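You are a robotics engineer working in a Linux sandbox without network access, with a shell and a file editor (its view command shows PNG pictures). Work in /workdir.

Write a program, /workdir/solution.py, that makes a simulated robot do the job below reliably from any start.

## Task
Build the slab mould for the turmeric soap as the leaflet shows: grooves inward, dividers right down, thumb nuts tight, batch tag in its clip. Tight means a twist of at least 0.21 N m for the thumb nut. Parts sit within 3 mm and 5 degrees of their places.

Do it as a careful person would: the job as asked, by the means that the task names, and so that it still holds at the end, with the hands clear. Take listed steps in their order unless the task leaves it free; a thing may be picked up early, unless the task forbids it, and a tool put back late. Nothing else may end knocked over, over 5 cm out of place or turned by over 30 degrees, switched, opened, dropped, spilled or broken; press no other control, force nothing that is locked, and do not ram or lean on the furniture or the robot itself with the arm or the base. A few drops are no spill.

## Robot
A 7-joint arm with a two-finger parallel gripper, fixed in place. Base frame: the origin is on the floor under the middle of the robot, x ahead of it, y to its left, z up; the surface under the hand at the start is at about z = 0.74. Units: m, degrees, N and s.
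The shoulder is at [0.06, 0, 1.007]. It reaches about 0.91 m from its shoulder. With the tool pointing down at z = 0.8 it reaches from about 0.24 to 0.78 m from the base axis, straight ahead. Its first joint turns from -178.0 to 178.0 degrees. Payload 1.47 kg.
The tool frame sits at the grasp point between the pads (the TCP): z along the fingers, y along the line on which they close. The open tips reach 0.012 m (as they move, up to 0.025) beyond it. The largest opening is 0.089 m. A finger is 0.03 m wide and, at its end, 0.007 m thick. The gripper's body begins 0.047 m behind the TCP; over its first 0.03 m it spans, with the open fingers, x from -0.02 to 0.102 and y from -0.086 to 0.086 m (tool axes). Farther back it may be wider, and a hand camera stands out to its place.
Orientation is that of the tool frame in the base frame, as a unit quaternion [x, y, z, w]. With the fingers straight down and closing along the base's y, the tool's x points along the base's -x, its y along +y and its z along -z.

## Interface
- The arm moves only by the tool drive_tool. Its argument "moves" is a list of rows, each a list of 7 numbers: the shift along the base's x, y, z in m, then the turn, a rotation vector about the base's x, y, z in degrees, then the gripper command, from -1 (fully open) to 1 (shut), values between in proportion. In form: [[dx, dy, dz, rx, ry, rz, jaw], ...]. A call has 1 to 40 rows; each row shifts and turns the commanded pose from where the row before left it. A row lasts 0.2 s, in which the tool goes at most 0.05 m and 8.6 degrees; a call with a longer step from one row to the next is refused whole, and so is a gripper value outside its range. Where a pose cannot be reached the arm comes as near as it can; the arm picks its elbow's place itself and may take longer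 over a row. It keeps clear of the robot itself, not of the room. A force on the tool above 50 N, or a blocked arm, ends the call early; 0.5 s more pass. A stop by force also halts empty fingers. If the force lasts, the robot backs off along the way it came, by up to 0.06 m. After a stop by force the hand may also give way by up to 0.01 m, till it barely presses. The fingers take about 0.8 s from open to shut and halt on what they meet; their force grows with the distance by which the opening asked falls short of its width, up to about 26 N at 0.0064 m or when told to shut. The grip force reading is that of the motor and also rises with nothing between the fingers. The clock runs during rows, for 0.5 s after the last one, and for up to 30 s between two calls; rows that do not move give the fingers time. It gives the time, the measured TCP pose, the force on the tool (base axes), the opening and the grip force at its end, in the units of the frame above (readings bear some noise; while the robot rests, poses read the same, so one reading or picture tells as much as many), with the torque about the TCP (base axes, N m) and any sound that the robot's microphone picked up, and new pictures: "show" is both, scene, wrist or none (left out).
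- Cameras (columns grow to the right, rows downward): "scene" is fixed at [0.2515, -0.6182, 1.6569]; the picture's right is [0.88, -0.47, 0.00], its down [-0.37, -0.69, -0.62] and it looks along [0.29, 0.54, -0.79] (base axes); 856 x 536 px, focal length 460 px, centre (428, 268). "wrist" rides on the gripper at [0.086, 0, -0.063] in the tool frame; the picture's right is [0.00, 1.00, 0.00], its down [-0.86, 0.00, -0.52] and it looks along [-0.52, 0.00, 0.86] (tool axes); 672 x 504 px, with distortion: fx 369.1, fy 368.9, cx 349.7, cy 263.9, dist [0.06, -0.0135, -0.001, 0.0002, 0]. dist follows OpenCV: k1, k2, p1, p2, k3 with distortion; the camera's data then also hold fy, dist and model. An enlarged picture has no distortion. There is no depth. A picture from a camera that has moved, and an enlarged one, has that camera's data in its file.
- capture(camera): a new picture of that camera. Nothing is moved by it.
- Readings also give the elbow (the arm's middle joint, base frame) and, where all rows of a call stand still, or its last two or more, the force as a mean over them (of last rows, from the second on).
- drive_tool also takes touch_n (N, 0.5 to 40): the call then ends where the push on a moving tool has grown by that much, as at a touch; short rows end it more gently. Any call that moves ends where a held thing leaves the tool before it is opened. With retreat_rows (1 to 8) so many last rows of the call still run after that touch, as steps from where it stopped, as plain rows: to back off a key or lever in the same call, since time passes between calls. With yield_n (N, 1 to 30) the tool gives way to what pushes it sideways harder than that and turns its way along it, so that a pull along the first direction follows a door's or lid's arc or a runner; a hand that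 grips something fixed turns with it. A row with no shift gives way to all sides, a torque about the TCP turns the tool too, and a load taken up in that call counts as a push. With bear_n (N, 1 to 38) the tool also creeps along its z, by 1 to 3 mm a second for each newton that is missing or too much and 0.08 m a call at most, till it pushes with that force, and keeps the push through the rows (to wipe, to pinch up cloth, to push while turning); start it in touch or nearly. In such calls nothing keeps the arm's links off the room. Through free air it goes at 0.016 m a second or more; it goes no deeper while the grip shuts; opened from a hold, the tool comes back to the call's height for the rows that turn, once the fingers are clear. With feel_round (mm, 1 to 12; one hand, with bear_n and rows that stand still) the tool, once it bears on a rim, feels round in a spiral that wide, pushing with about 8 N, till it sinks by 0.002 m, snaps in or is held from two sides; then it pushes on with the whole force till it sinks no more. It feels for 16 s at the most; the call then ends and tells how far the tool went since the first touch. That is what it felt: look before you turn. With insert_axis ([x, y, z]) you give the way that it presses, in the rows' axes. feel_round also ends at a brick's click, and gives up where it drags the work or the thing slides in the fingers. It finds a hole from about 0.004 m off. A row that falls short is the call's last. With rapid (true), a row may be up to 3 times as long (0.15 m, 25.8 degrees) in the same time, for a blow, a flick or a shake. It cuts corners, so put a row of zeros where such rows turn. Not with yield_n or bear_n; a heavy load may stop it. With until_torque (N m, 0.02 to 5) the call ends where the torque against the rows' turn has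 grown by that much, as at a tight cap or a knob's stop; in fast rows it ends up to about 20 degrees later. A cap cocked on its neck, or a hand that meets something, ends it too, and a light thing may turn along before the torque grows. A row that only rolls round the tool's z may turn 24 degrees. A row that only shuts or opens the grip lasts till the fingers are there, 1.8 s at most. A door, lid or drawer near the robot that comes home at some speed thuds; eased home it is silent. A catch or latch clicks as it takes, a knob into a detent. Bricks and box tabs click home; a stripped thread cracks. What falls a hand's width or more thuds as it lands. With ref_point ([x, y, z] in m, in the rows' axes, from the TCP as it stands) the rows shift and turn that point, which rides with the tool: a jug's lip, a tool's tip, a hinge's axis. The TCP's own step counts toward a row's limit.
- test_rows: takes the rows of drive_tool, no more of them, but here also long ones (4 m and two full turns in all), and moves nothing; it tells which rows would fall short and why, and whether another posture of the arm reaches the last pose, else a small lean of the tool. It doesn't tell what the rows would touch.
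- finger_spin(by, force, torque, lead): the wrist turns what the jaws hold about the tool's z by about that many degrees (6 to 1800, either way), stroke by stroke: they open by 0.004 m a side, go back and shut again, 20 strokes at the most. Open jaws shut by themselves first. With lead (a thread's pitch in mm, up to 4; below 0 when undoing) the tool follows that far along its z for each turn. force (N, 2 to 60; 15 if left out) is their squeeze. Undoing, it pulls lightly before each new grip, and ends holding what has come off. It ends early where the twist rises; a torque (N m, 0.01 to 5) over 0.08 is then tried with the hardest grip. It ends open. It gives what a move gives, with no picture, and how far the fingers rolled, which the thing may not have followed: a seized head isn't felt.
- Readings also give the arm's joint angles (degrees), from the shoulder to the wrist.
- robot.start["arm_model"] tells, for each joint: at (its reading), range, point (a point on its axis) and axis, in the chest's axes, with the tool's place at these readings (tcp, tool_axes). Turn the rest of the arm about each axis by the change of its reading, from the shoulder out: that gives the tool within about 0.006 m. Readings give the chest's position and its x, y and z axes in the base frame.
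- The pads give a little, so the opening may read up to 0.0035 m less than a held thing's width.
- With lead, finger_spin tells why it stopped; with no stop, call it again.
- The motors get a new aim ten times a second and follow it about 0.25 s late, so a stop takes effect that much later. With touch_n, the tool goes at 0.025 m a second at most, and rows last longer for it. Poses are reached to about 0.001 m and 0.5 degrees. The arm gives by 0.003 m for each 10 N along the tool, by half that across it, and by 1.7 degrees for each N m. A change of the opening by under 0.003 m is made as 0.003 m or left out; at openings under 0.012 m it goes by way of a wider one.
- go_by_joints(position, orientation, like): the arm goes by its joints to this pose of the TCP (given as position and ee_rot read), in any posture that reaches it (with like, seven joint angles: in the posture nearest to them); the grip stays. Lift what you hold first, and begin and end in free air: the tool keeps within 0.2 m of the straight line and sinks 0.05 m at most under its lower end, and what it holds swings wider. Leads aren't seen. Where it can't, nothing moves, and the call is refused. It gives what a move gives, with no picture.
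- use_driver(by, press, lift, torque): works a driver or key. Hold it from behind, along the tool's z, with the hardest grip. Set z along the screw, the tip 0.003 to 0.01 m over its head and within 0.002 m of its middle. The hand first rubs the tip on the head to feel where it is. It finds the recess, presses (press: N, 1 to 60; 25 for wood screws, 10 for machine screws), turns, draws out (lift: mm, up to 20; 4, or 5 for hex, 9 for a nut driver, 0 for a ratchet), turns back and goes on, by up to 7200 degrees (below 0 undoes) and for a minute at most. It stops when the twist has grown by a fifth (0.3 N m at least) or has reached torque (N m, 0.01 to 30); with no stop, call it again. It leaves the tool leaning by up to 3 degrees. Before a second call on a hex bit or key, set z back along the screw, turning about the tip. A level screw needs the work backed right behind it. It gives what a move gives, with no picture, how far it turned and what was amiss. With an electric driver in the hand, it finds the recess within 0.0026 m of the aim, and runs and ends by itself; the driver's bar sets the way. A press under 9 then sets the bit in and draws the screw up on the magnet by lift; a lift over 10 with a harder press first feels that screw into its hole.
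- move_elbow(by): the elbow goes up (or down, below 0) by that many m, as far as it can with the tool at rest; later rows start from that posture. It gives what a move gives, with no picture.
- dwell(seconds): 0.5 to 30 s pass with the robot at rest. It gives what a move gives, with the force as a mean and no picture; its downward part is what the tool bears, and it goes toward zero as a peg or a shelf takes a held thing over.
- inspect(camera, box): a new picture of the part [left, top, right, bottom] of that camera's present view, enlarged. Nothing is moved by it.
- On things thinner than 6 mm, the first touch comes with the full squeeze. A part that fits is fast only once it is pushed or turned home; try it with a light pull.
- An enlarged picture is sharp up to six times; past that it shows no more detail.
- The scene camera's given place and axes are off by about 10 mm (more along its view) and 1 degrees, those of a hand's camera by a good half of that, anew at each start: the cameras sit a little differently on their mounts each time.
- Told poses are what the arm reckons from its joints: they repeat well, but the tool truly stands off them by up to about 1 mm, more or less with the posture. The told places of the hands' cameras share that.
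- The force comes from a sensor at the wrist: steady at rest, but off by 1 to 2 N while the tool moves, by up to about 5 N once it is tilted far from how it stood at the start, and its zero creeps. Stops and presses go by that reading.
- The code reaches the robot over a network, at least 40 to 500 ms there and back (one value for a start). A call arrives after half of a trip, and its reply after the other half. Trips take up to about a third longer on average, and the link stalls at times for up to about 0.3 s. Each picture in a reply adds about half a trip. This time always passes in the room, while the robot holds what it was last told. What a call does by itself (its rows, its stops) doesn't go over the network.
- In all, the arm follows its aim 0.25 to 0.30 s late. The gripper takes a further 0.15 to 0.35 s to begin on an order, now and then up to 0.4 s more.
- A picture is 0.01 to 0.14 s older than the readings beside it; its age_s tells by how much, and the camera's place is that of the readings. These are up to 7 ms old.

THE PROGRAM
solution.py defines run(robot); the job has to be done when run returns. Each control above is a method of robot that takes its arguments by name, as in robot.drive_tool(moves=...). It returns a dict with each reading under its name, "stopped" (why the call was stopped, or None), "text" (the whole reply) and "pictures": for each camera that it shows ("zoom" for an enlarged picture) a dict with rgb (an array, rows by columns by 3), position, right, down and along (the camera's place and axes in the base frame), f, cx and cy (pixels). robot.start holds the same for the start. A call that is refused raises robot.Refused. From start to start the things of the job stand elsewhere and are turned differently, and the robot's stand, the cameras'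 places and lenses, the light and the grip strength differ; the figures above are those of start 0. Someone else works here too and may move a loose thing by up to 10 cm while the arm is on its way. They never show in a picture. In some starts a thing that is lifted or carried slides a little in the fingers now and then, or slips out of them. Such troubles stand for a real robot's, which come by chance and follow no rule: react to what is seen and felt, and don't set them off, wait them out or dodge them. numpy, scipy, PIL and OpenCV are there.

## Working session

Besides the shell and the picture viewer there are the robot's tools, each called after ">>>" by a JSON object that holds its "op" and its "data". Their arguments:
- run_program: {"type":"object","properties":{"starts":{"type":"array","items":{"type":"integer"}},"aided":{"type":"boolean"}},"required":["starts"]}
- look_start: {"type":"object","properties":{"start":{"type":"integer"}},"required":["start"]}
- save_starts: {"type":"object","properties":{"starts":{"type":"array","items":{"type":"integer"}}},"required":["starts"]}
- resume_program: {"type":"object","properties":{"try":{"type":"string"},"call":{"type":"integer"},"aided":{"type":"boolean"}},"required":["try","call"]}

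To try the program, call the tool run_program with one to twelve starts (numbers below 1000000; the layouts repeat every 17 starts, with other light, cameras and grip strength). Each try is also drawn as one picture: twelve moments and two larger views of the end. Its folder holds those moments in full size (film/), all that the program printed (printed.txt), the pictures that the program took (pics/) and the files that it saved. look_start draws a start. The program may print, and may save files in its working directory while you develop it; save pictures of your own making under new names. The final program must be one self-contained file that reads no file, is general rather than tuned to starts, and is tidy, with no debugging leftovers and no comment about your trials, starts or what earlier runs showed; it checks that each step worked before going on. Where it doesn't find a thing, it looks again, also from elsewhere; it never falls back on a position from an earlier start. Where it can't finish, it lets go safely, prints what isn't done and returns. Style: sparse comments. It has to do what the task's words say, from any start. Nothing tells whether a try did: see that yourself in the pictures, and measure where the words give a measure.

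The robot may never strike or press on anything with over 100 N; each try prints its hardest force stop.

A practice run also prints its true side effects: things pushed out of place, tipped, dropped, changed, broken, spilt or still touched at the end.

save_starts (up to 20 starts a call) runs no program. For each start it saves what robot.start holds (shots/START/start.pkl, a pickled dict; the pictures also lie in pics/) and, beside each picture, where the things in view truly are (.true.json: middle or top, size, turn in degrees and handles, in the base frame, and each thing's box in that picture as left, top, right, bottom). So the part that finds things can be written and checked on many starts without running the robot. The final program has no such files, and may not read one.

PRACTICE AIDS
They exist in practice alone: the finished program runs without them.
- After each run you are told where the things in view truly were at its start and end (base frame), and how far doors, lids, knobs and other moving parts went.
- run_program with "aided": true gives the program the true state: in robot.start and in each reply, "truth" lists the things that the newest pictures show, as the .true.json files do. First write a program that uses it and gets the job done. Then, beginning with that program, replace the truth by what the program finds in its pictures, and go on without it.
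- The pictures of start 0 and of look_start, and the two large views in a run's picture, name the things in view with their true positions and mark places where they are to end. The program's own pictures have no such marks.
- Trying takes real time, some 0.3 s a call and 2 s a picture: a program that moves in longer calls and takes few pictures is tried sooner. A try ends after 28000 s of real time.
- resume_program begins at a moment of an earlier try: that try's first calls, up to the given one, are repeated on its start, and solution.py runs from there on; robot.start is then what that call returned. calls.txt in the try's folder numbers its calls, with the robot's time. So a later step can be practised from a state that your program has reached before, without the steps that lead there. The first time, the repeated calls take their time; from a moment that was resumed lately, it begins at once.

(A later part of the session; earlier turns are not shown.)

View /workdir/pics/sc0.png

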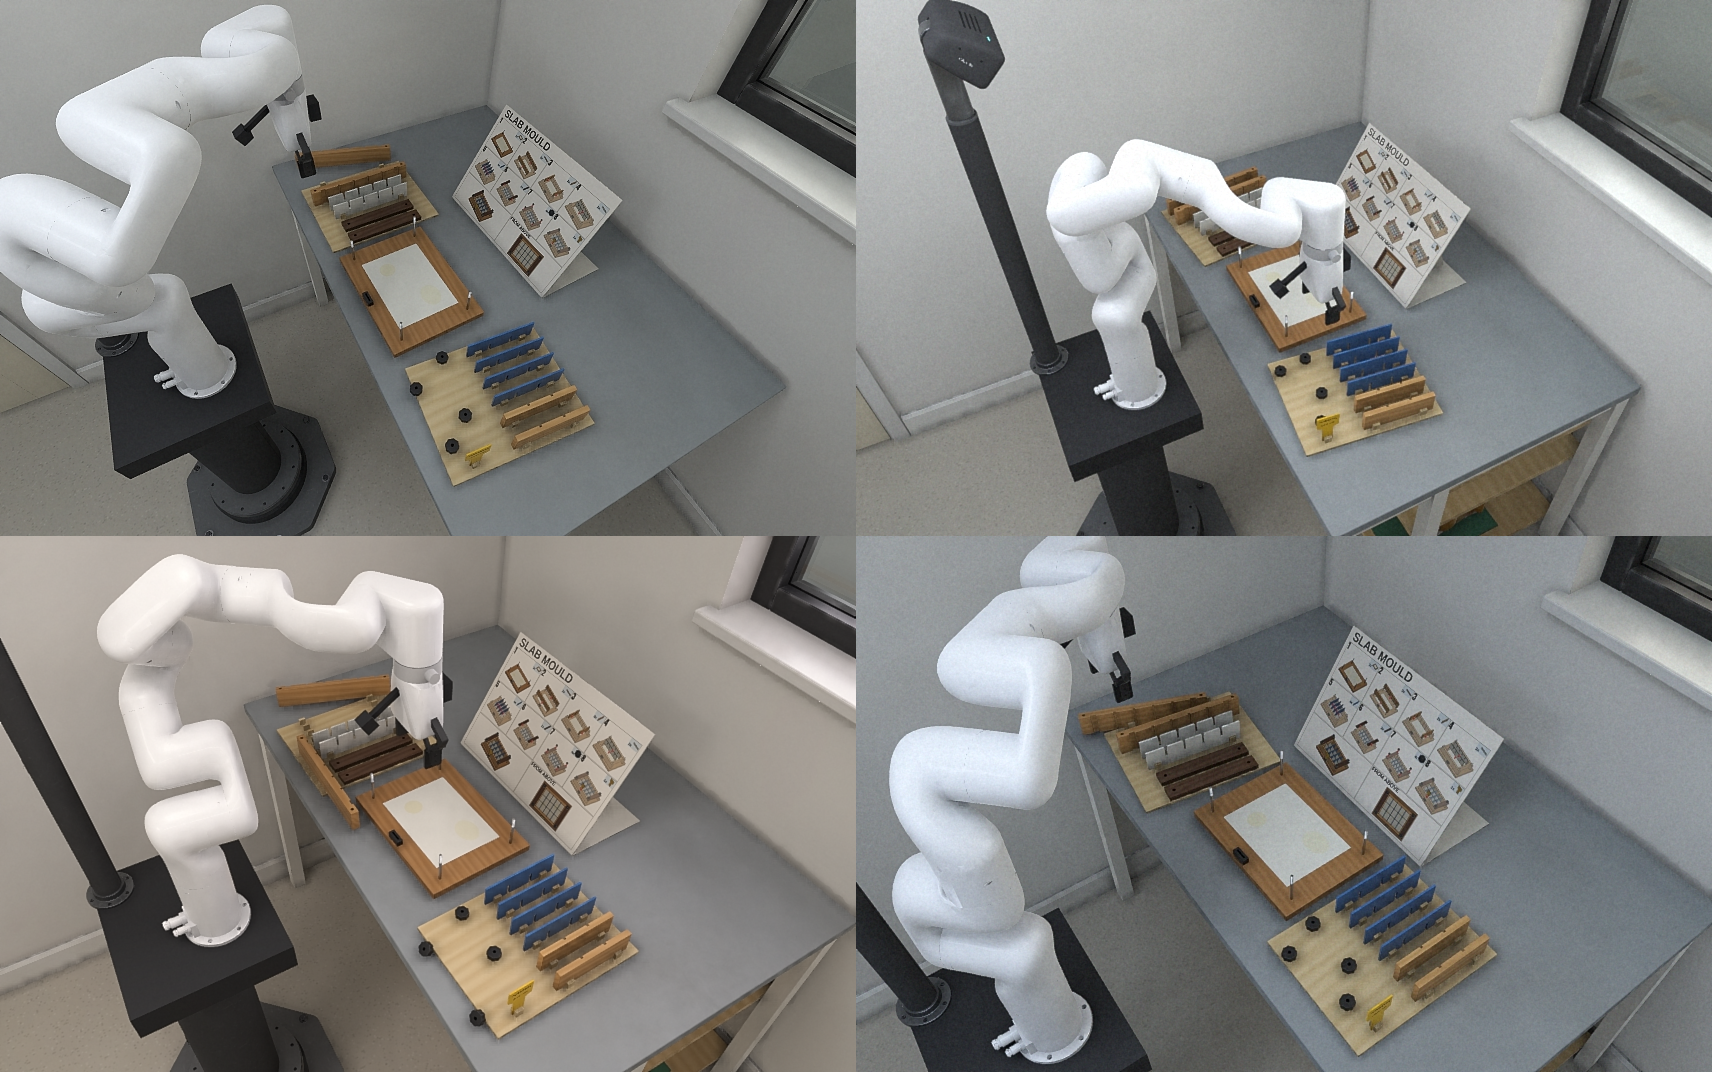

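```bash
cd /workdir; sed -n 150,400p all.txt | grep -v -e "cross div" 
```

```text
    short mould wall [0.645, -0.395, 0.773] [0.165, 0.012, 0.05] -3.0 0 [0.748, 0.798] {}
    short mould wall [0.643, -0.441, 0.773] [0.165, 0.012, 0.05] -3.0 0 [0.748, 0.798] {}
    thumb nut [0.518, -0.222, 0.756] [0.028, 0.028, 0.017] -93.0 0 [0.748, 0.765] {}
    thumb nut [0.47, -0.272, 0.756] [0.028, 0.028, 0.017] -93.0 0 [0.748, 0.765] {}
START 9 [0.2449, -0.2906, 1.0255] [-0.001, 1.0, 0.0, 0.0] [0.0, -0.0002, 1.007] [ 0.3089 -0.8366  1.4334] 555.6 369.1 [-8.70e-02 -1.00e-04  6.29e-02]
    batch tag [0.492, -0.494, 0.789] [0.05, 0.003, 0.082] 1.0 0 [0.748, 0.83] {}
    clamp bar [0.522, 0.208, 0.754] [0.034, 0.208, 0.012] 81.0 0 [0.748, 0.76] {}
    clamp bar [0.599, 0.492, 0.746] [0.034, 0.208, 0.012] 105.0 0 [0.74, 0.752] {}
    long divider [0.585, 0.294, 0.773] [0.223, 0.004, 0.05] 0.0 0 [0.748, 0.798] {}
    long divider [0.585, 0.256, 0.773] [0.223, 0.004, 0.05] 0.0 0 [0.748, 0.798] {}
    long mould wall [0.585, 0.388, 0.773] [0.292, 0.018, 0.05] 180.0 0 [0.748, 0.798] {}
    long mould wall [0.585, 0.338, 0.773] [0.292, 0.018, 0.05] 180.0 0 [0.748, 0.798] {}
    mould base [0.572, -0.05, 0.786] [0.32, 0.24, 0.093] -88.0 0 [0.74, 0.833] {}
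    short mould wall [0.657, -0.445, 0.773] [0.165, 0.012, 0.05] 1.0 0 [0.748, 0.798] {}
    short mould wall [0.657, -0.491, 0.773] [0.165, 0.012, 0.05] 1.0 0 [0.748, 0.798] {}
    thumb nut [0.518, -0.281, 0.756] [0.028, 0.028, 0.017] -89.0 0 [0.748, 0.765] {}
    thumb nut [0.398, -0.292, 0.748] [0.028, 0.028, 0.017] -107.0 0 [0.74, 0.757] {}
START 10 [0.4491, -0.1135, 1.0601] [0.0, 1.0, 0.0, 0.0] [-0.0001, 0.0, 1.0071] [-0.5641 -0.9384  1.9415] 736.3 369.1 [-0.0871  0.0002  0.063 ]
    batch tag [0.402, -0.359, 0.789] [0.05, 0.003, 0.082] 9.0 0 [0.748, 0.83] {}
    clamp bar [0.485, 0.362, 0.754] [0.034, 0.208, 0.012] -90.0 0 [0.748, 0.76] {}
    clamp bar [0.485, 0.314, 0.754] [0.034, 0.208, 0.012] -90.0 0 [0.748, 0.76] {}
    long divider [0.485, 0.444, 0.773] [0.223, 0.004, 0.05] 0.0 0 [0.748, 0.798] {}
    long divider [0.485, 0.406, 0.773] [0.223, 0.004, 0.05] 0.0 0 [0.748, 0.798] {}
    long mould wall [0.507, 0.631, 0.769] [0.292, 0.018, 0.05] 155.0 3 [0.74, 0.798] {}
    long mould wall [0.485, 0.488, 0.773] [0.292, 0.018, 0.05] 180.0 0 [0.748, 0.798] {}
    mould base [0.46, 0.109, 0.786] [0.32, 0.24, 0.093] -93.0 0 [0.74, 0.833] {}
    short mould wall [0.558, -0.289, 0.773] [0.165, 0.012, 0.05] 9.0 0 [0.748, 0.798] {}
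    short mould wall [0.565, -0.334, 0.773] [0.165, 0.012, 0.05] 9.0 0 [0.748, 0.798] {}
    thumb nut [0.399, -0.144, 0.756] [0.028, 0.028, 0.017] -81.0 0 [0.748, 0.765] {}
    thumb nut [0.352, -0.172, 0.756] [0.028, 0.028, 0.017] -88.0 0 [0.748, 0.765] {}
START 11 [0.4678, -0.2576, 1.0217] [-0.001, 1.0, 0.001, 0.0] [0.0001, 0.0, 1.0071] [ 0.1626 -0.974   1.6025] 736.3 369.1 [-0.0872  0.      0.0628]
    batch tag [0.495, -0.325, 0.789] [0.05, 0.003, 0.082] -1.0 0 [0.748, 0.83] {}
    clamp bar [0.592, 0.377, 0.754] [0.034, 0.208, 0.012] -90.0 0 [0.748, 0.76] {}
    clamp bar [0.593, 0.329, 0.754] [0.034, 0.208, 0.012] -90.0 0 [0.748, 0.76] {}
    long divider [0.592, 0.459, 0.773] [0.223, 0.004, 0.05] 0.0 0 [0.748, 0.798] {}
    long divider [0.592, 0.421, 0.773] [0.223, 0.004, 0.05] 0.0 0 [0.748, 0.798] {}
    long mould wall [0.616, 0.617, 0.749] [0.292, 0.018, 0.05] 1.0 90 [0.74, 0.758] {}
    long mould wall [0.592, 0.503, 0.773] [0.292, 0.018, 0.05] -180.0 0 [0.748, 0.798] {}
    mould base [0.583, 0.11, 0.786] [0.32, 0.24, 0.093] -88.0 0 [0.74, 0.833] {}
    short mould wall [0.661, -0.284, 0.773] [0.165, 0.012, 0.05] -1.0 0 [0.748, 0.798] {}
    short mould wall [0.66, -0.33, 0.773] [0.165, 0.012, 0.05] -1.0 0 [0.748, 0.798] {}
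    thumb nut [0.53, -0.113, 0.756] [0.028, 0.028, 0.017] -91.0 0 [0.748, 0.765] {}
    thumb nut [0.416, -0.132, 0.748] [0.028, 0.028, 0.017] -158.0 0 [0.74, 0.757] {}
START 12 [0.4227, 0.2301, 1.056] [-0.001, 1.0, 0.001, 0.0] [-0.0001, 0.0002, 1.0071] [-0.3983 -0.7303  1.5947] 736.3 369.1 [-0.087  -0.0002  0.0626]
    batch tag [0.436, -0.4, 0.789] [0.05, 0.003, 0.082] -1.0 0 [0.748, 0.83] {}
    clamp bar [0.535, 0.312, 0.754] [0.034, 0.208, 0.012] -90.0 0 [0.748, 0.76] {}
    clamp bar [0.535, 0.264, 0.754] [0.034, 0.208, 0.012] -90.0 0 [0.748, 0.76] {}
    long divider [0.535, 0.394, 0.773] [0.223, 0.004, 0.05] 0.0 0 [0.748, 0.798] {}
    long divider [0.535, 0.356, 0.773] [0.223, 0.004, 0.05] 0.0 0 [0.748, 0.798] {}
    long mould wall [0.543, 0.578, 0.77] [0.292, 0.018, 0.05] 146.0 3 [0.74, 0.799] {}
    long mould wall [0.535, 0.438, 0.773] [0.292, 0.018, 0.05] -180.0 0 [0.748, 0.798] {}
    mould base [0.547, 0.059, 0.786] [0.32, 0.24, 0.093] -87.0 0 [0.74, 0.833] {}
    short mould wall [0.602, -0.357, 0.773] [0.165, 0.012, 0.05] -1.0 0 [0.748, 0.798] {}
    short mould wall [0.601, -0.403, 0.773] [0.165, 0.012, 0.05] -1.0 0 [0.748, 0.798] {}
    thumb nut [0.442, -0.17, 0.756] [0.028, 0.028, 0.017] -127.0 0 [0.748, 0.765] {}
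    thumb nut [0.424, -0.239, 0.756] [0.028, 0.028, 0.017] -91.0 0 [0.748, 0.765] {}
START 13 [0.4264, 0.2953, 1.0173] [0.0, 1.0, 0.0, 0.0] [-0.0002, 0.0, 1.0071] [ 0.2258 -0.4948  1.6488] 560.0 369.1 [-0.0869 -0.0002  0.0626]
    batch tag [0.398, -0.292, 0.789] [0.05, 0.003, 0.082] 3.0 0 [0.748, 0.83] {}
    clamp bar [0.501, 0.434, 0.754] [0.034, 0.208, 0.012] -86.0 0 [0.748, 0.76] {}
    clamp bar [0.504, 0.386, 0.754] [0.034, 0.208, 0.012] -86.0 0 [0.748, 0.76] {}
    long divider [0.494, 0.515, 0.773] [0.223, 0.004, 0.05] 4.0 0 [0.748, 0.798] {}
    long divider [0.497, 0.478, 0.773] [0.223, 0.004, 0.05] 4.0 0 [0.748, 0.798] {}
    long mould wall [0.487, 0.609, 0.773] [0.292, 0.018, 0.05] -176.0 0 [0.748, 0.798] {}
    long mould wall [0.491, 0.559, 0.773] [0.292, 0.018, 0.05] -176.0 0 [0.748, 0.798] {}
    mould base [0.492, 0.157, 0.786] [0.32, 0.24, 0.093] -87.0 0 [0.74, 0.833] {}
    short mould wall [0.561, -0.238, 0.773] [0.165, 0.012, 0.05] 3.0 0 [0.748, 0.798] {}
    short mould wall [0.563, -0.284, 0.773] [0.165, 0.012, 0.05] 3.0 0 [0.748, 0.798] {}
    thumb nut [0.435, -0.074, 0.756] [0.028, 0.028, 0.017] -75.0 0 [0.748, 0.765] {}
    thumb nut [0.397, -0.125, 0.756] [0.028, 0.028, 0.017] 122.0 0 [0.748, 0.765] {}
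START 14 [0.3474, 0.1565, 1.0294] [0.0, 1.0, 0.0, 0.0] [0.0001, -0.0, 1.0068] [ 0.1789 -0.3886  1.6675] 467.0 369.1 [-8.72e-02  1.00e-04  6.25e-02]
    batch tag [0.494, -0.286, 0.789] [0.05, 0.003, 0.082] 3.0 0 [0.748, 0.83] {}
    clamp bar [0.592, 0.438, 0.754] [0.034, 0.208, 0.012] -90.0 0 [0.748, 0.76] {}
    clamp bar [0.592, 0.39, 0.754] [0.034, 0.208, 0.012] -90.0 0 [0.748, 0.76] {}
    long divider [0.592, 0.52, 0.773] [0.223, 0.004, 0.05] 0.0 0 [0.748, 0.798] {}
    long divider [0.592, 0.482, 0.773] [0.223, 0.004, 0.05] 0.0 0 [0.748, 0.798] {}
    long mould wall [0.592, 0.614, 0.773] [0.292, 0.018, 0.05] 180.0 0 [0.748, 0.798] {}
    long mould wall [0.592, 0.564, 0.773] [0.292, 0.018, 0.05] 180.0 0 [0.748, 0.798] {}
    mould base [0.582, 0.154, 0.786] [0.32, 0.24, 0.093] -89.0 0 [0.74, 0.833] {}
    short mould wall [0.656, -0.232, 0.773] [0.165, 0.012, 0.05] 3.0 0 [0.748, 0.798] {}
    short mould wall [0.659, -0.278, 0.773] [0.165, 0.012, 0.05] 3.0 0 [0.748, 0.798] {}
    thumb nut [0.464, -0.056, 0.756] [0.028, 0.028, 0.017] -91.0 0 [0.748, 0.765] {}
    thumb nut [0.411, -0.1, 0.748] [0.028, 0.028, 0.017] 44.0 0 [0.74, 0.757] {}
START 15 [0.4114, -0.1845, 1.0474] [-0.002, 1.0, -0.003, -0.001] [-0.0001, -0.0001, 1.007] [-0.1152 -0.3374  1.4841] 736.3 369.1 [-0.0869  0.      0.0628]
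    batch tag [0.433, -0.279, 0.789] [0.05, 0.003, 0.082] -2.0 0 [0.748, 0.83] {}
    clamp bar [0.542, 0.437, 0.754] [0.034, 0.208, 0.012] -90.0 0 [0.748, 0.76] {}
    clamp bar [0.542, 0.389, 0.754] [0.034, 0.208, 0.012] -90.0 0 [0.748, 0.76] {}
    long divider [0.542, 0.519, 0.773] [0.223, 0.004, 0.05] 0.0 0 [0.748, 0.798] {}
    long divider [0.542, 0.481, 0.773] [0.223, 0.004, 0.05] 0.0 0 [0.748, 0.798] {}
    long mould wall [0.542, 0.563, 0.773] [0.292, 0.018, 0.05] 180.0 0 [0.748, 0.798] {}
    mould base [0.523, 0.161, 0.786] [0.32, 0.24, 0.093] -93.0 0 [0.74, 0.833] {}
    short mould wall [0.599, -0.239, 0.773] [0.165, 0.012, 0.05] -2.0 0 [0.748, 0.798] {}
    short mould wall [0.598, -0.285, 0.773] [0.165, 0.012, 0.05] -2.0 0 [0.748, 0.798] {}
    thumb nut [0.47, -0.068, 0.756] [0.028, 0.028, 0.017] -92.0 0 [0.748, 0.765] {}
    thumb nut [0.365, -0.086, 0.748] [0.028, 0.028, 0.017] -14.0 0 [0.74, 0.757] {}
    thumb nut [0.482, -0.186, 0.756] [0.028, 0.028, 0.017] -5.0 0 [0.748, 0.765] {}
START 16 [0.4717, 0.2102, 1.0573] [0.001, 1.0, 0.0, -0.001] [-0.0001, 0.0001, 1.0071] [ 0.1233 -0.483   1.6797] 551.3 369.1 [-0.0871  0.0003  0.063 ]
    batch tag [0.441, -0.378, 0.789] [0.05, 0.003, 0.082] 1.0 0 [0.748, 0.83] {}
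    clamp bar [0.528, 0.322, 0.754] [0.034, 0.208, 0.012] -95.0 0 [0.748, 0.76] {}
    clamp bar [0.524, 0.274, 0.754] [0.034, 0.208, 0.012] -95.0 0 [0.748, 0.76] {}
    long divider [0.536, 0.403, 0.773] [0.223, 0.004, 0.05] -5.0 0 [0.748, 0.798] {}
    long divider [0.532, 0.365, 0.773] [0.223, 0.004, 0.05] -5.0 0 [0.748, 0.798] {}
    long mould wall [0.56, 0.558, 0.749] [0.292, 0.018, 0.05] 175.0 90 [0.74, 0.758] {}
    long mould wall [0.54, 0.447, 0.773] [0.292, 0.018, 0.05] 175.0 0 [0.748, 0.798] {}
    mould base [0.541, 0.048, 0.786] [0.32, 0.24, 0.093] -88.0 0 [0.74, 0.833] {}
    short mould wall [0.606, -0.331, 0.773] [0.165, 0.012, 0.05] 1.0 0 [0.748, 0.798] {}
    short mould wall [0.606, -0.377, 0.773] [0.165, 0.012, 0.05] 1.0 0 [0.748, 0.798] {}
    thumb nut [0.469, -0.165, 0.756] [0.028, 0.028, 0.017] -89.0 0 [0.748, 0.765] {}
    thumb nut [0.369, -0.189, 0.748] [0.028, 0.028, 0.017] -54.0 0 [0.74, 0.757] {}
```

View /workdir/pics/sc4.png

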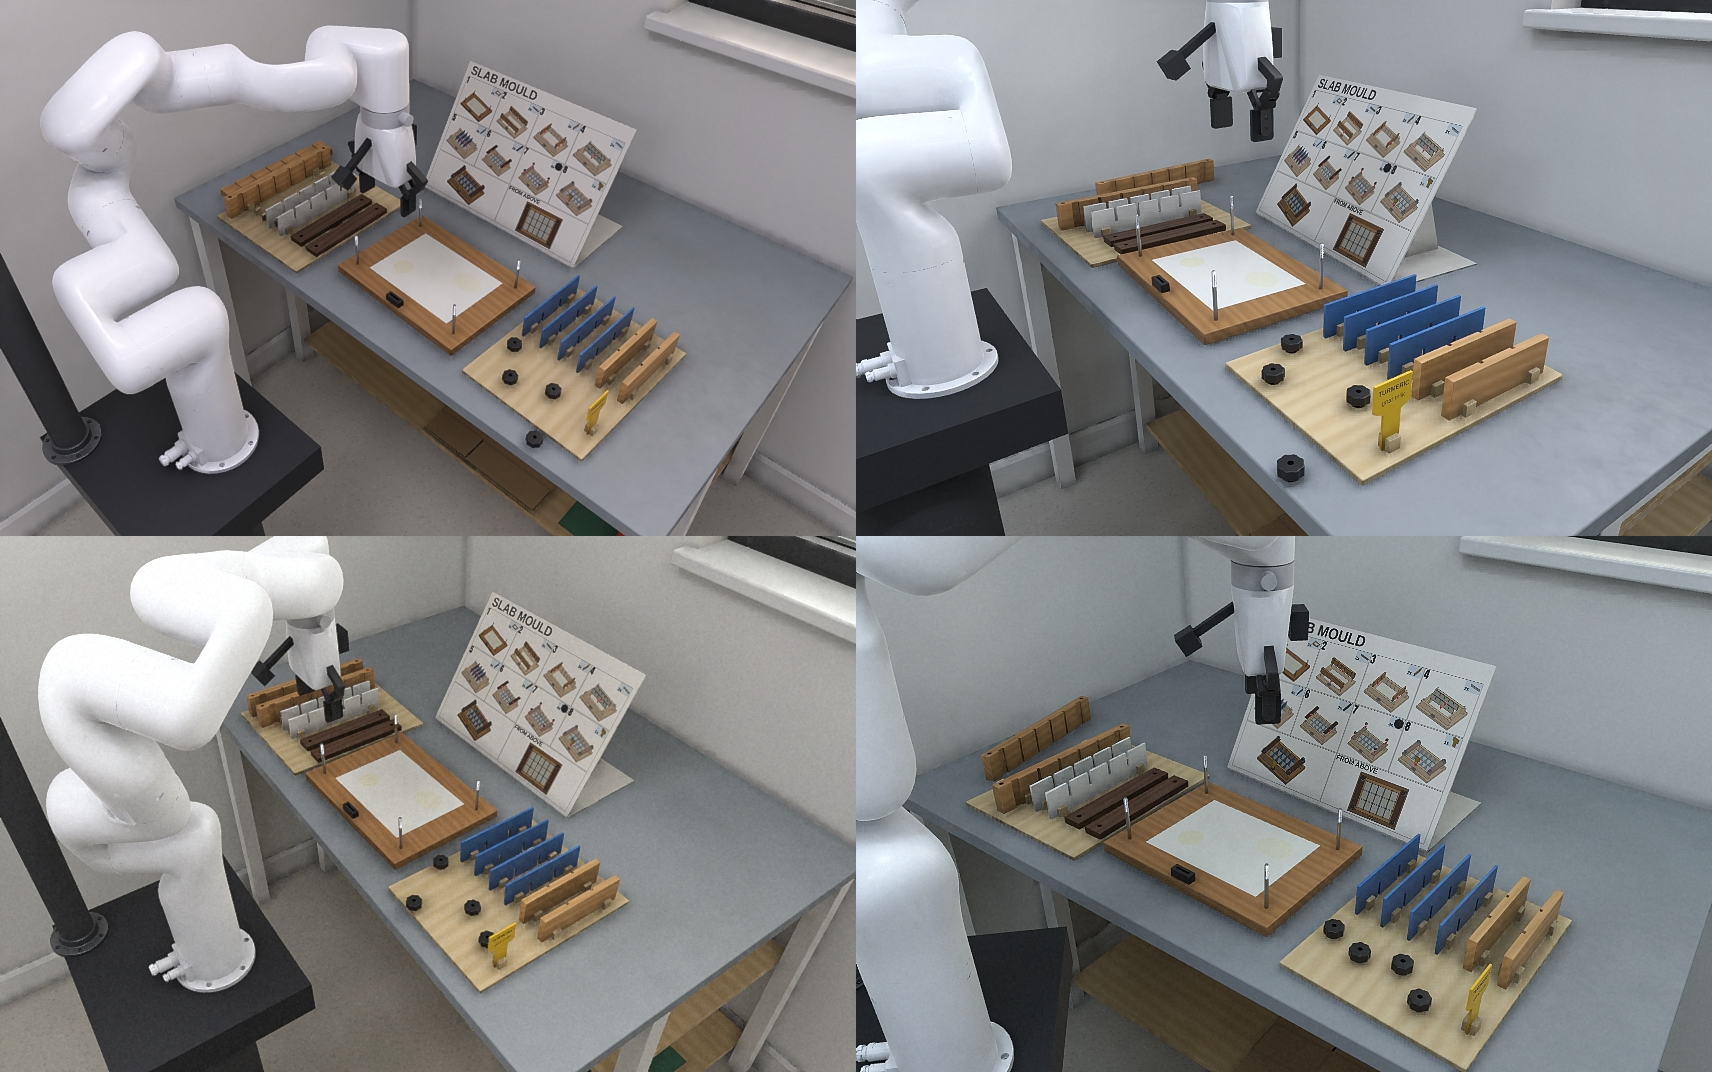

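View /workdir/pics/sc8.png

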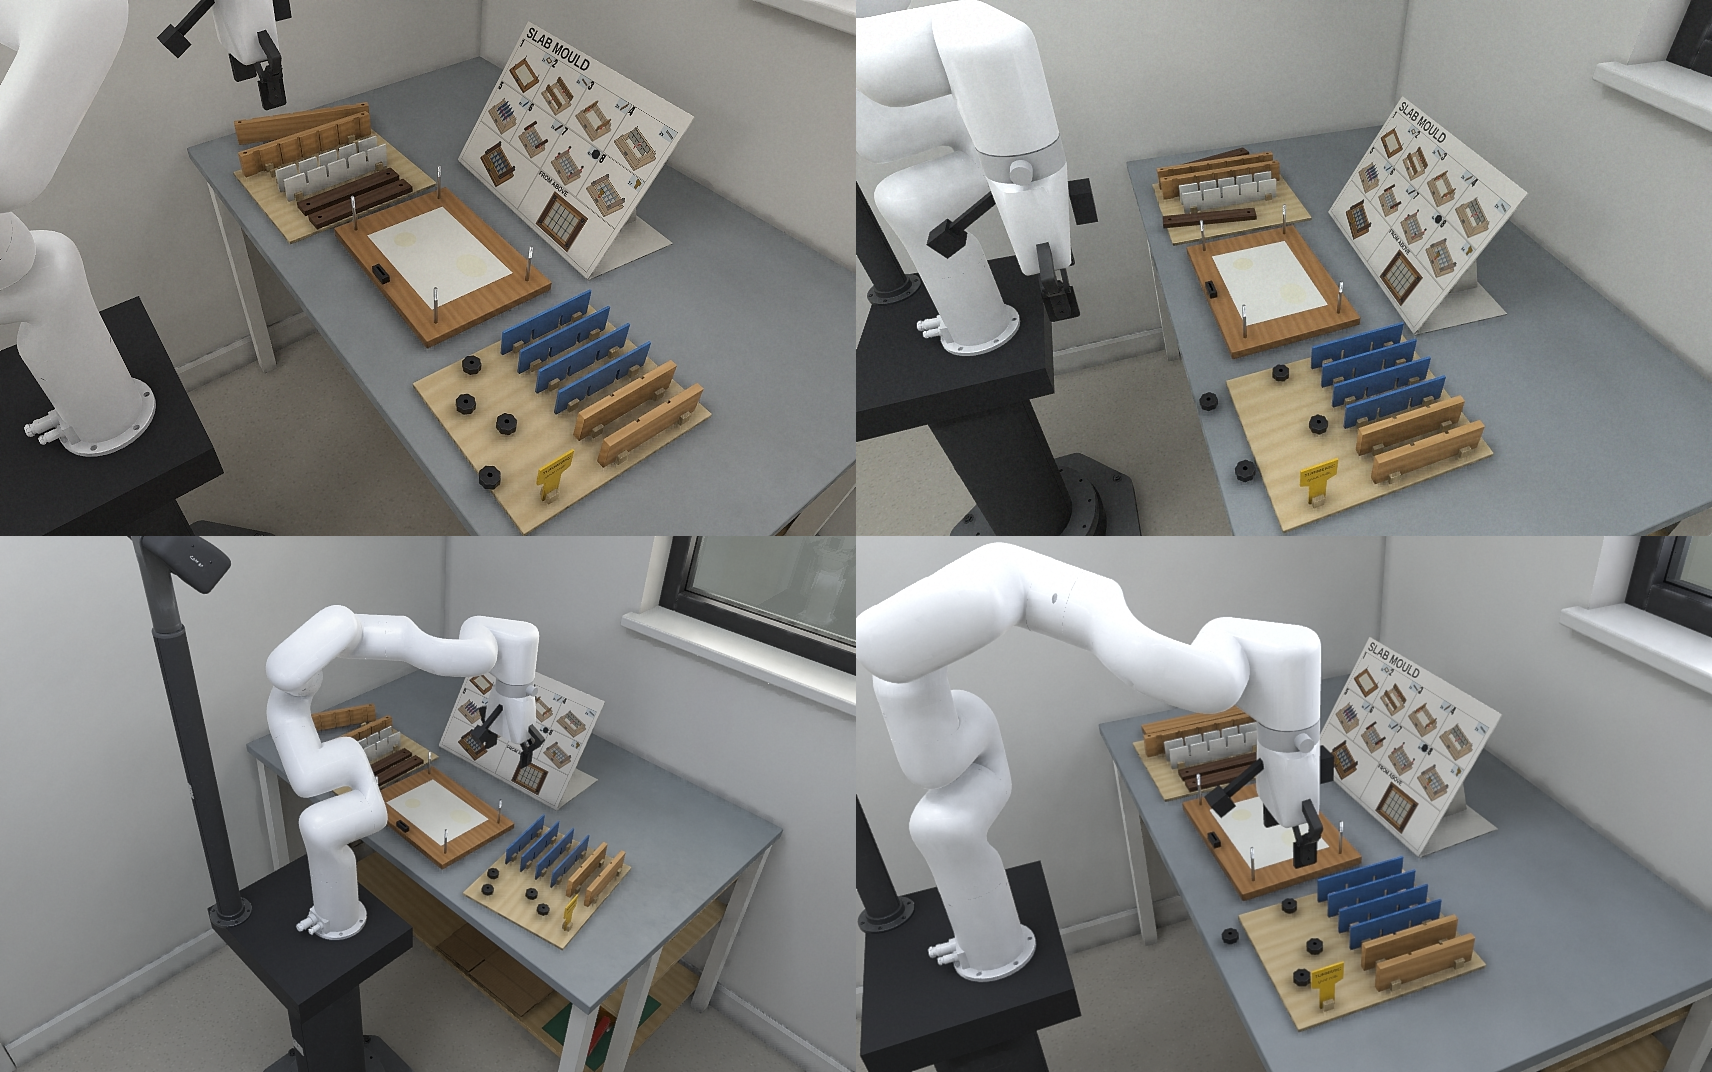

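View /workdir/pics/sc12.png

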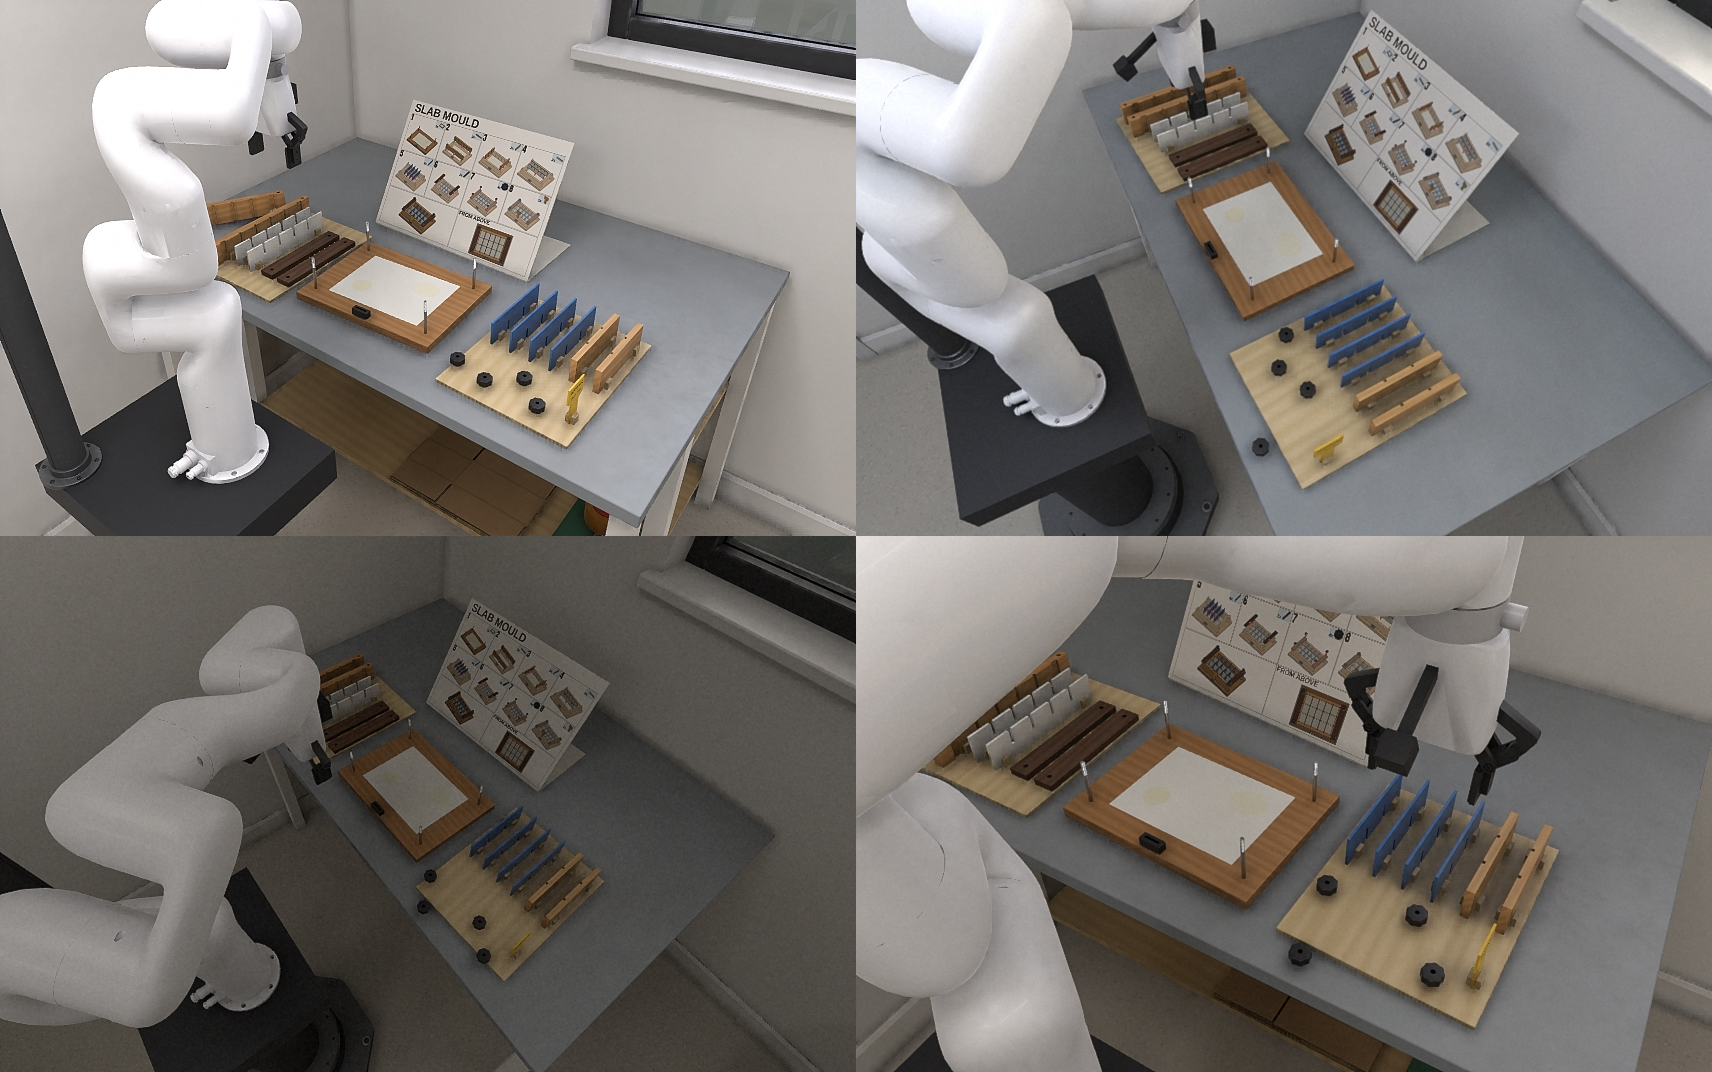

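```bash
cd /workdir; cat > solution.py <<'EOF'
import numpy as np
from scipy.spatial.transform import Rotation as R
from PIL import Image

def run(robot):
    s = robot.start
    print(s.get('truth'))
    def save(r, k, n):
        Image.fromarray(r['pictures'][k]['rgb']).save(n + '.png')
    for i, b in enumerate([[395,70,625,285],[420,90,530,160],[500,110,620,185],[405,130,515,200],[490,150,600,230],[400,180,570,280]]):
        r = robot.inspect(camera='scene', box=b)
        save(r, 'zoom', 'leaf%d' % i)
        print({k:(v.shape if hasattr(v,'shape') and v.ndim>1 else v) for k,v in r['pictures']['zoom'].items()})
        print(r['text'])
    r = robot.drive_tool(moves=[[0.0,0.02,0.0,0,0,0,-1]]*4, show='wrist')
    print(r)
    for i, b in enumerate([[0,0,672,504],[168,126,504,378],[250,150,418,276]]):
        r = robot.inspect(camera='wrist', box=b)
        save(r, 'zoom', 'w%d' % i)
        print({k:(v.shape if hasattr(v,'shape') and v.ndim>1 else v) for k,v in r['pictures']['zoom'].items()})
        print(r['text'])
EOF
```

```text
(no output)
```

>>> {"op": "run_program", "data": {"starts": [5], "aided": true}}

```text
start 5: the program ran to its end; ended at 7 s after 10 calls; force stops 0; side effects: none; picture: runs/002_start5/film.png
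truly, at the start (base frame, m): mould base middle [0.477, 0.013, 0.786], turned -93.0 degrees; short mould wall middle [0.564, -0.395, 0.773], turned -1.0 degrees; long divider middle [0.485, 0.344, 0.773], turned 0.0 degrees; clamp bar middle [0.485, 0.262, 0.754], turned -90.0 degrees; long mould wall middle [0.605, 0.514, 0.765], turned -175.0 degrees; long mould wall middle [0.485, 0.388, 0.773], turned 180.0 degrees; long divider middle [0.485, 0.306, 0.773], turned 0.0 degrees; clamp bar middle [0.485, 0.214, 0.754], turned -90.0 degrees; short mould wall middle [0.563, -0.441, 0.773], turned -1.0 degrees; cross divider middle [0.566, -0.228, 0.773], turned -1.0 degrees; cross divider middle [0.565, -0.269, 0.773], turned -1.0 degrees; cross divider middle [0.565, -0.31, 0.773], turned -1.0 degrees; batch tag middle [0.398, -0.439, 0.789], turned -1.0 degrees; cross divider middle [0.564, -0.351, 0.773], turned -1.0 degrees; thumb nut middle [0.431, -0.226, 0.756], turned -91.0 degrees; thumb nut middle [0.371, -0.271, 0.756], turned -24.0 degrees
truly, at the end (base frame, m): mould base middle [0.477, 0.013, 0.786], turned -93.0 degrees; short mould wall middle [0.564, -0.395, 0.773], turned -1.0 degrees; long divider middle [0.485, 0.344, 0.773], turned 0.0 degrees; clamp bar middle [0.485, 0.262, 0.754], turned -90.0 degrees; long mould wall middle [0.605, 0.514, 0.765], turned -175.0 degrees; long mould wall middle [0.485, 0.388, 0.773], turned 180.0 degrees; long divider middle [0.485, 0.306, 0.773], turned 0.0 degrees; clamp bar middle [0.485, 0.214, 0.754], turned -90.0 degrees; short mould wall middle [0.563, -0.441, 0.773], turned -1.0 degrees; cross divider middle [0.566, -0.228, 0.773], turned -1.0 degrees; cross divider middle [0.565, -0.269,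 0.773], turned -1.0 degrees; cross divider middle [0.565, -0.31, 0.773], turned -1.0 degrees; batch tag middle [0.398, -0.439, 0.789], turned -1.0 degrees; cross divider middle [0.564, -0.351, 0.773], turned -1.0 degrees; thumb nut middle [0.431, -0.226, 0.756], turned -91.0 degrees; thumb nut middle [0.371, -0.271, 0.756], turned -24.0 degrees
[0.371, -0.271, 0.756], 'size': [0.028, 0.028, 0.017], 'yaw': -24.0, 'tilt': 0, 'foot_top_z': [0.748, 0.765]}], 'pictures': {'wrist': {'position': array([3.6860e-01, 5.0000e-04, 1.0733e+00]), 'right': array([ 4.0e-04,  1.0e+00, -1.3e-03]), 'down': array([8.539e-01, 3.000e-04, 5.204e-01]), 'along': array([ 0.5204, -0.0013, -0.8539]), 'f': 369.1, 'cx': 349.7, 'cy': 263.9, 'fy': 368.9, 'dist': array([ 0.06  , -0.0135, -0.001 ,  0.0002,  0.    ]), 'model': 'radial', 'age_s': 0.026, 'rgb': array([[[182, 165, 136],
        [184, 165, 136],
        [187, 170, 141],
        ...,
        [168, 150, 118],
        [170, 151, 121],
        [170, 153, 121]],

       [[183, 167, 139],
        [184, 166, 137],
        [187, 167, 138],
        ...,
        [169, 151, 119],
        [169, 151, 121],
        [171, 152, 121]],

       [[182, 166, 139],
        [183, 166, 137],
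        [187, 169, 140],
        ...,
        [170, 151, 120],
        [169, 150, 119],
        [167, 150, 118]],

       ...,

       [[102, 108, 115],
        [100, 107, 114],
        [100, 107, 114],
        ...,
        [ 34,  35,  36],
        [ 36,  35,  35],
        [ 37,  35,  35]],

       [[101, 107, 113],
        [100, 106, 114],
        [101, 107, 116],
        ...,
        [ 36,  36,  37],
        [ 35,  36,  35],
        [ 38,  36,  37]],

       [[103, 110, 117],
        [100, 106, 114],
        [100, 106, 113],
        ...,
        [ 35,  35,  38],
        [ 35,  37,  37],
        [ 37,  35,  36]]], shape=(504, 672, 3), dtype=uint8)}}}
{'position': array([3.6870e-01, 3.0000e-04, 1.0733e+00]), 'right': array([-6.e-04,  1.e+00,  4.e-04]), 'down': array([8.542e-01, 4.000e-04, 5.200e-01]), 'along': array([ 5.200e-01,  7.000e-04, -8.542e-01]), 'f': 379.0, 'cx': 348.9, 'cy': 263.7, 'age_s': 0.021, 'rgb': (506, 672, 3)}
1.03 times; it has an f, cx and cy of its own
{'position': array([3.6870e-01, 2.0000e-04, 1.0733e+00]), 'right': array([-7.e-04,  1.e+00,  8.e-04]), 'down': array([8.542e-01, 3.000e-04, 5.200e-01]), 'along': array([ 0.52  ,  0.001 , -0.8542]), 'f': 745.4, 'cx': 362.7, 'cy': 276.1, 'age_s': 0.042, 'rgb': (506, 672, 3)}
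2.02 times; it has an f, cx and cy of its own
{'position': array([3.6870e-01, 2.0000e-04, 1.0733e+00]), 'right': array([-7.e-04,  1.e+00,  7.e-04]), 'down': array([8.542e-01, 3.000e-04, 5.200e-01]), 'along': array([ 0.52  ,  0.0009, -0.8542]), 'f': 1481.0, 'cx': 398.4, 'cy': 455.6, 'age_s': 0.039, 'rgb': (506, 672, 3)}
4.01 times; it has an f, cx and cy of its own
```

```bash
cd /workdir; ls -R runs/002_start5 | head -50; cat runs/002_start5/calls.txt; grep -v '^ *\[' runs/002_start5/printed.txt | cut -c1-700 | head -30; python3 -c "
from PIL import Image
import glob
fs=[f'runs/002_start5/leaf{i}.png' for i in range(6)]
ims=[Image.open(f) for f in fs]
print([i.size for i in ims])
W=Image.new('RGB',(856*2,560*2))
for i in range(4): W.paste(ims[i+1],(856*(i%2),560*(i//2)))
W.save('pics/leaf.png')
"
```

```text
runs/002_start5:
calls.txt
film
film.png
leaf0.png
leaf1.png
leaf2.png
leaf3.png
leaf4.png
leaf5.png
pics
printed.txt
solution.py
w0.png
w1.png
w2.png

runs/002_start5/film:
00_0s.png
01_0s.png
02_0s.png
03_5s.png
04_5s.png
05_5s.png
06_5s.png
07_5s.png
08_5s.png
09_7s.png
10_7s.png
11_7s.png

runs/002_start5/pics:
000_scene.json
000_scene.png
000_wrist.json
000_wrist.png
001_zoom.json
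001_zoom.png
002_zoom.json
002_zoom.png
003_zoom.json
003_zoom.png
004_zoom.json
004_zoom.png
005_zoom.json
005_zoom.png
006_zoom.json
006_zoom.png
007_wrist.json
007_wrist.png
1 0.2 s inspect
2 0.8 s inspect
3 1.4 s inspect
4 2.0 s inspect
5 2.6 s inspect
6 3.3 s inspect
7 5.2 s drive_tool
8 5.7 s inspect
9 6.2 s inspect
10 6.8 s inspect
{'position': array([-0.0147, -0.8309,  1.1985]), 'right': array([ 0.8138, -0.5811,  0.    ]), 'down': array([-0.2318, -0.3246, -0.917 ]), 'along': array([ 0.5329,  0.7463, -0.3989]), 'f': 1675.6, 'cx': 223.6, 'cy': 493.6, 'age_s': 0.022, 'rgb': (536, 856, 3)}
2.49 times; it has an f, cx and cy of its own
{'position': array([-0.0147, -0.8309,  1.1985]), 'right': array([ 0.8138, -0.5811,  0.    ]), 'down': array([-0.2318, -0.3246, -0.917 ]), 'along': array([ 0.5329,  0.7463, -0.3989]), 'f': 5146.3, 'cx': 68.1, 'cy': 1363.0, 'age_s': 0.039, 'rgb': (536, 856, 3)}
7.66 times; it has an f, cx and cy of its own
{'position': array([-0.0147, -0.8309,  1.1985]), 'right': array([ 0.8138, -0.5811,  0.    ]), 'down': array([-0.2318, -0.3246, -0.917 ]), 'along': array([ 0.5329,  0.7463, -0.3989]), 'f': 4794.3, 'cx': -513.6, 'cy': 1127.6, 'age_s': 0.043, 'rgb': (536, 856, 3)}
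7.13 times; it has an f, cx and cy of its own
{'position': array([-0.0147, -0.8309,  1.1985]), 'right': array([ 0.8138, -0.5811,  0.    ]), 'down': array([-0.2318, -0.3246, -0.917 ]), 'along': array([ 0.5329,  0.7463, -0.3989]), 'f': 5146.3, 'cx': 183.0, 'cy': 1056.7, 'age_s': 0.037, 'rgb': (536, 856, 3)}
7.66 times; it has an f, cx and cy of its own
{'position': array([-0.0147, -0.8309,  1.1985]), 'right': array([ 0.8138, -0.5811,  0.    ]), 'down': array([-0.2318, -0.3246, -0.917 ]), 'along': array([ 0.5329,  0.7463, -0.3989]), 'f': 4503.0, 'cx': -355.9, 'cy': 790.6, 'age_s': 0.024, 'rgb': (536, 856, 3)}
6.70 times; it has an f, cx and cy of its own
{'position': array([-0.0147, -0.8309,  1.1985]), 'right': array([ 0.8138, -0.5811,  0.    ]), 'down': array([-0.2318, -0.3246, -0.917 ]), 'along': array([ 0.5329,  0.7463, -0.3989]), 'f': 3384.2, 'cx': 141.0, 'cy': 459.3, 'age_s': 0.038, 'rgb': (536, 856, 3)}
5.04 times; it has an f, cx and cy of its own
{'stopped': None, 'text': "time_s: 5.2\nposition: [0.4558, 0.0001, 1.0107]\nee_rot: [0.001, 1.0, -0.001, 0.001]\nwrist_force: [0.0, -0.1, 0.0]\nft_torque: [0.01, 0.01, 0.0]\ngripper_width: 0.0887\ngrip_force: 0.1\njoint angles: [-87.5, -53.5, 61.8, 122.2, 45.1, 90.1, 140.9]\nelbow: [0.0969, 0.222, 1.2012]\njoints allow a turn about the tool's z of: [50.0, -350.0]\nchest position: [0.0002, 0.0001, 1.0069]\nchest axes: [[1.0, 0.0, 0.0], [0.0, 1.0, 0.0], [0.0, 0.0, 1.0]]", 'time_s': 5.2, 'position': [0.4558, 0.0001, 1.0107], 'ee_rot': [0.001, 1.0, -0.001, 0.001], 'wrist_force': [0.0, -0.1, 0.0], 'ft_torque': [0.01, 0.01, 0.0], 'gripper_width': 0.0887, 'grip_force': 0.1, 'joint angles': [-87.5, 
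        ...,

        ...,

        ...,

       ...,

        ...,

        ...,

        ...,
{'position': array([3.6870e-01, 3.0000e-04, 1.0733e+00]), 'right': array([-6.e-04,  1.e+00,  4.e-04]), 'down': array([8.542e-01, 4.000e-04, 5.200e-01]), 'along': array([ 5.200e-01,  7.000e-04, -8.542e-01]), 'f': 379.0, 'cx': 348.9, 'cy': 263.7, 'age_s': 0.021, 'rgb': (506, 672, 3)}
1.03 times; it has an f, cx and cy of its own
{'position': array([3.6870e-01, 2.0000e-04, 1.0733e+00]), 'right': array([-7.e-04,  1.e+00,  8.e-04]), 'down': array([8.542e-01, 3.000e-04, 5.200e-01]), 'along': array([ 0.52  ,  0.001 , -0.8542]), 'f': 745.4, 'cx': 362.7, 'cy': 276.1, 'age_s': 0.042, 'rgb': (506, 672, 3)}
2.02 times; it has an f, cx and cy of its own
[(856, 536), (856, 536), (856, 536), (856, 536), (856, 536), (856, 536)]
```

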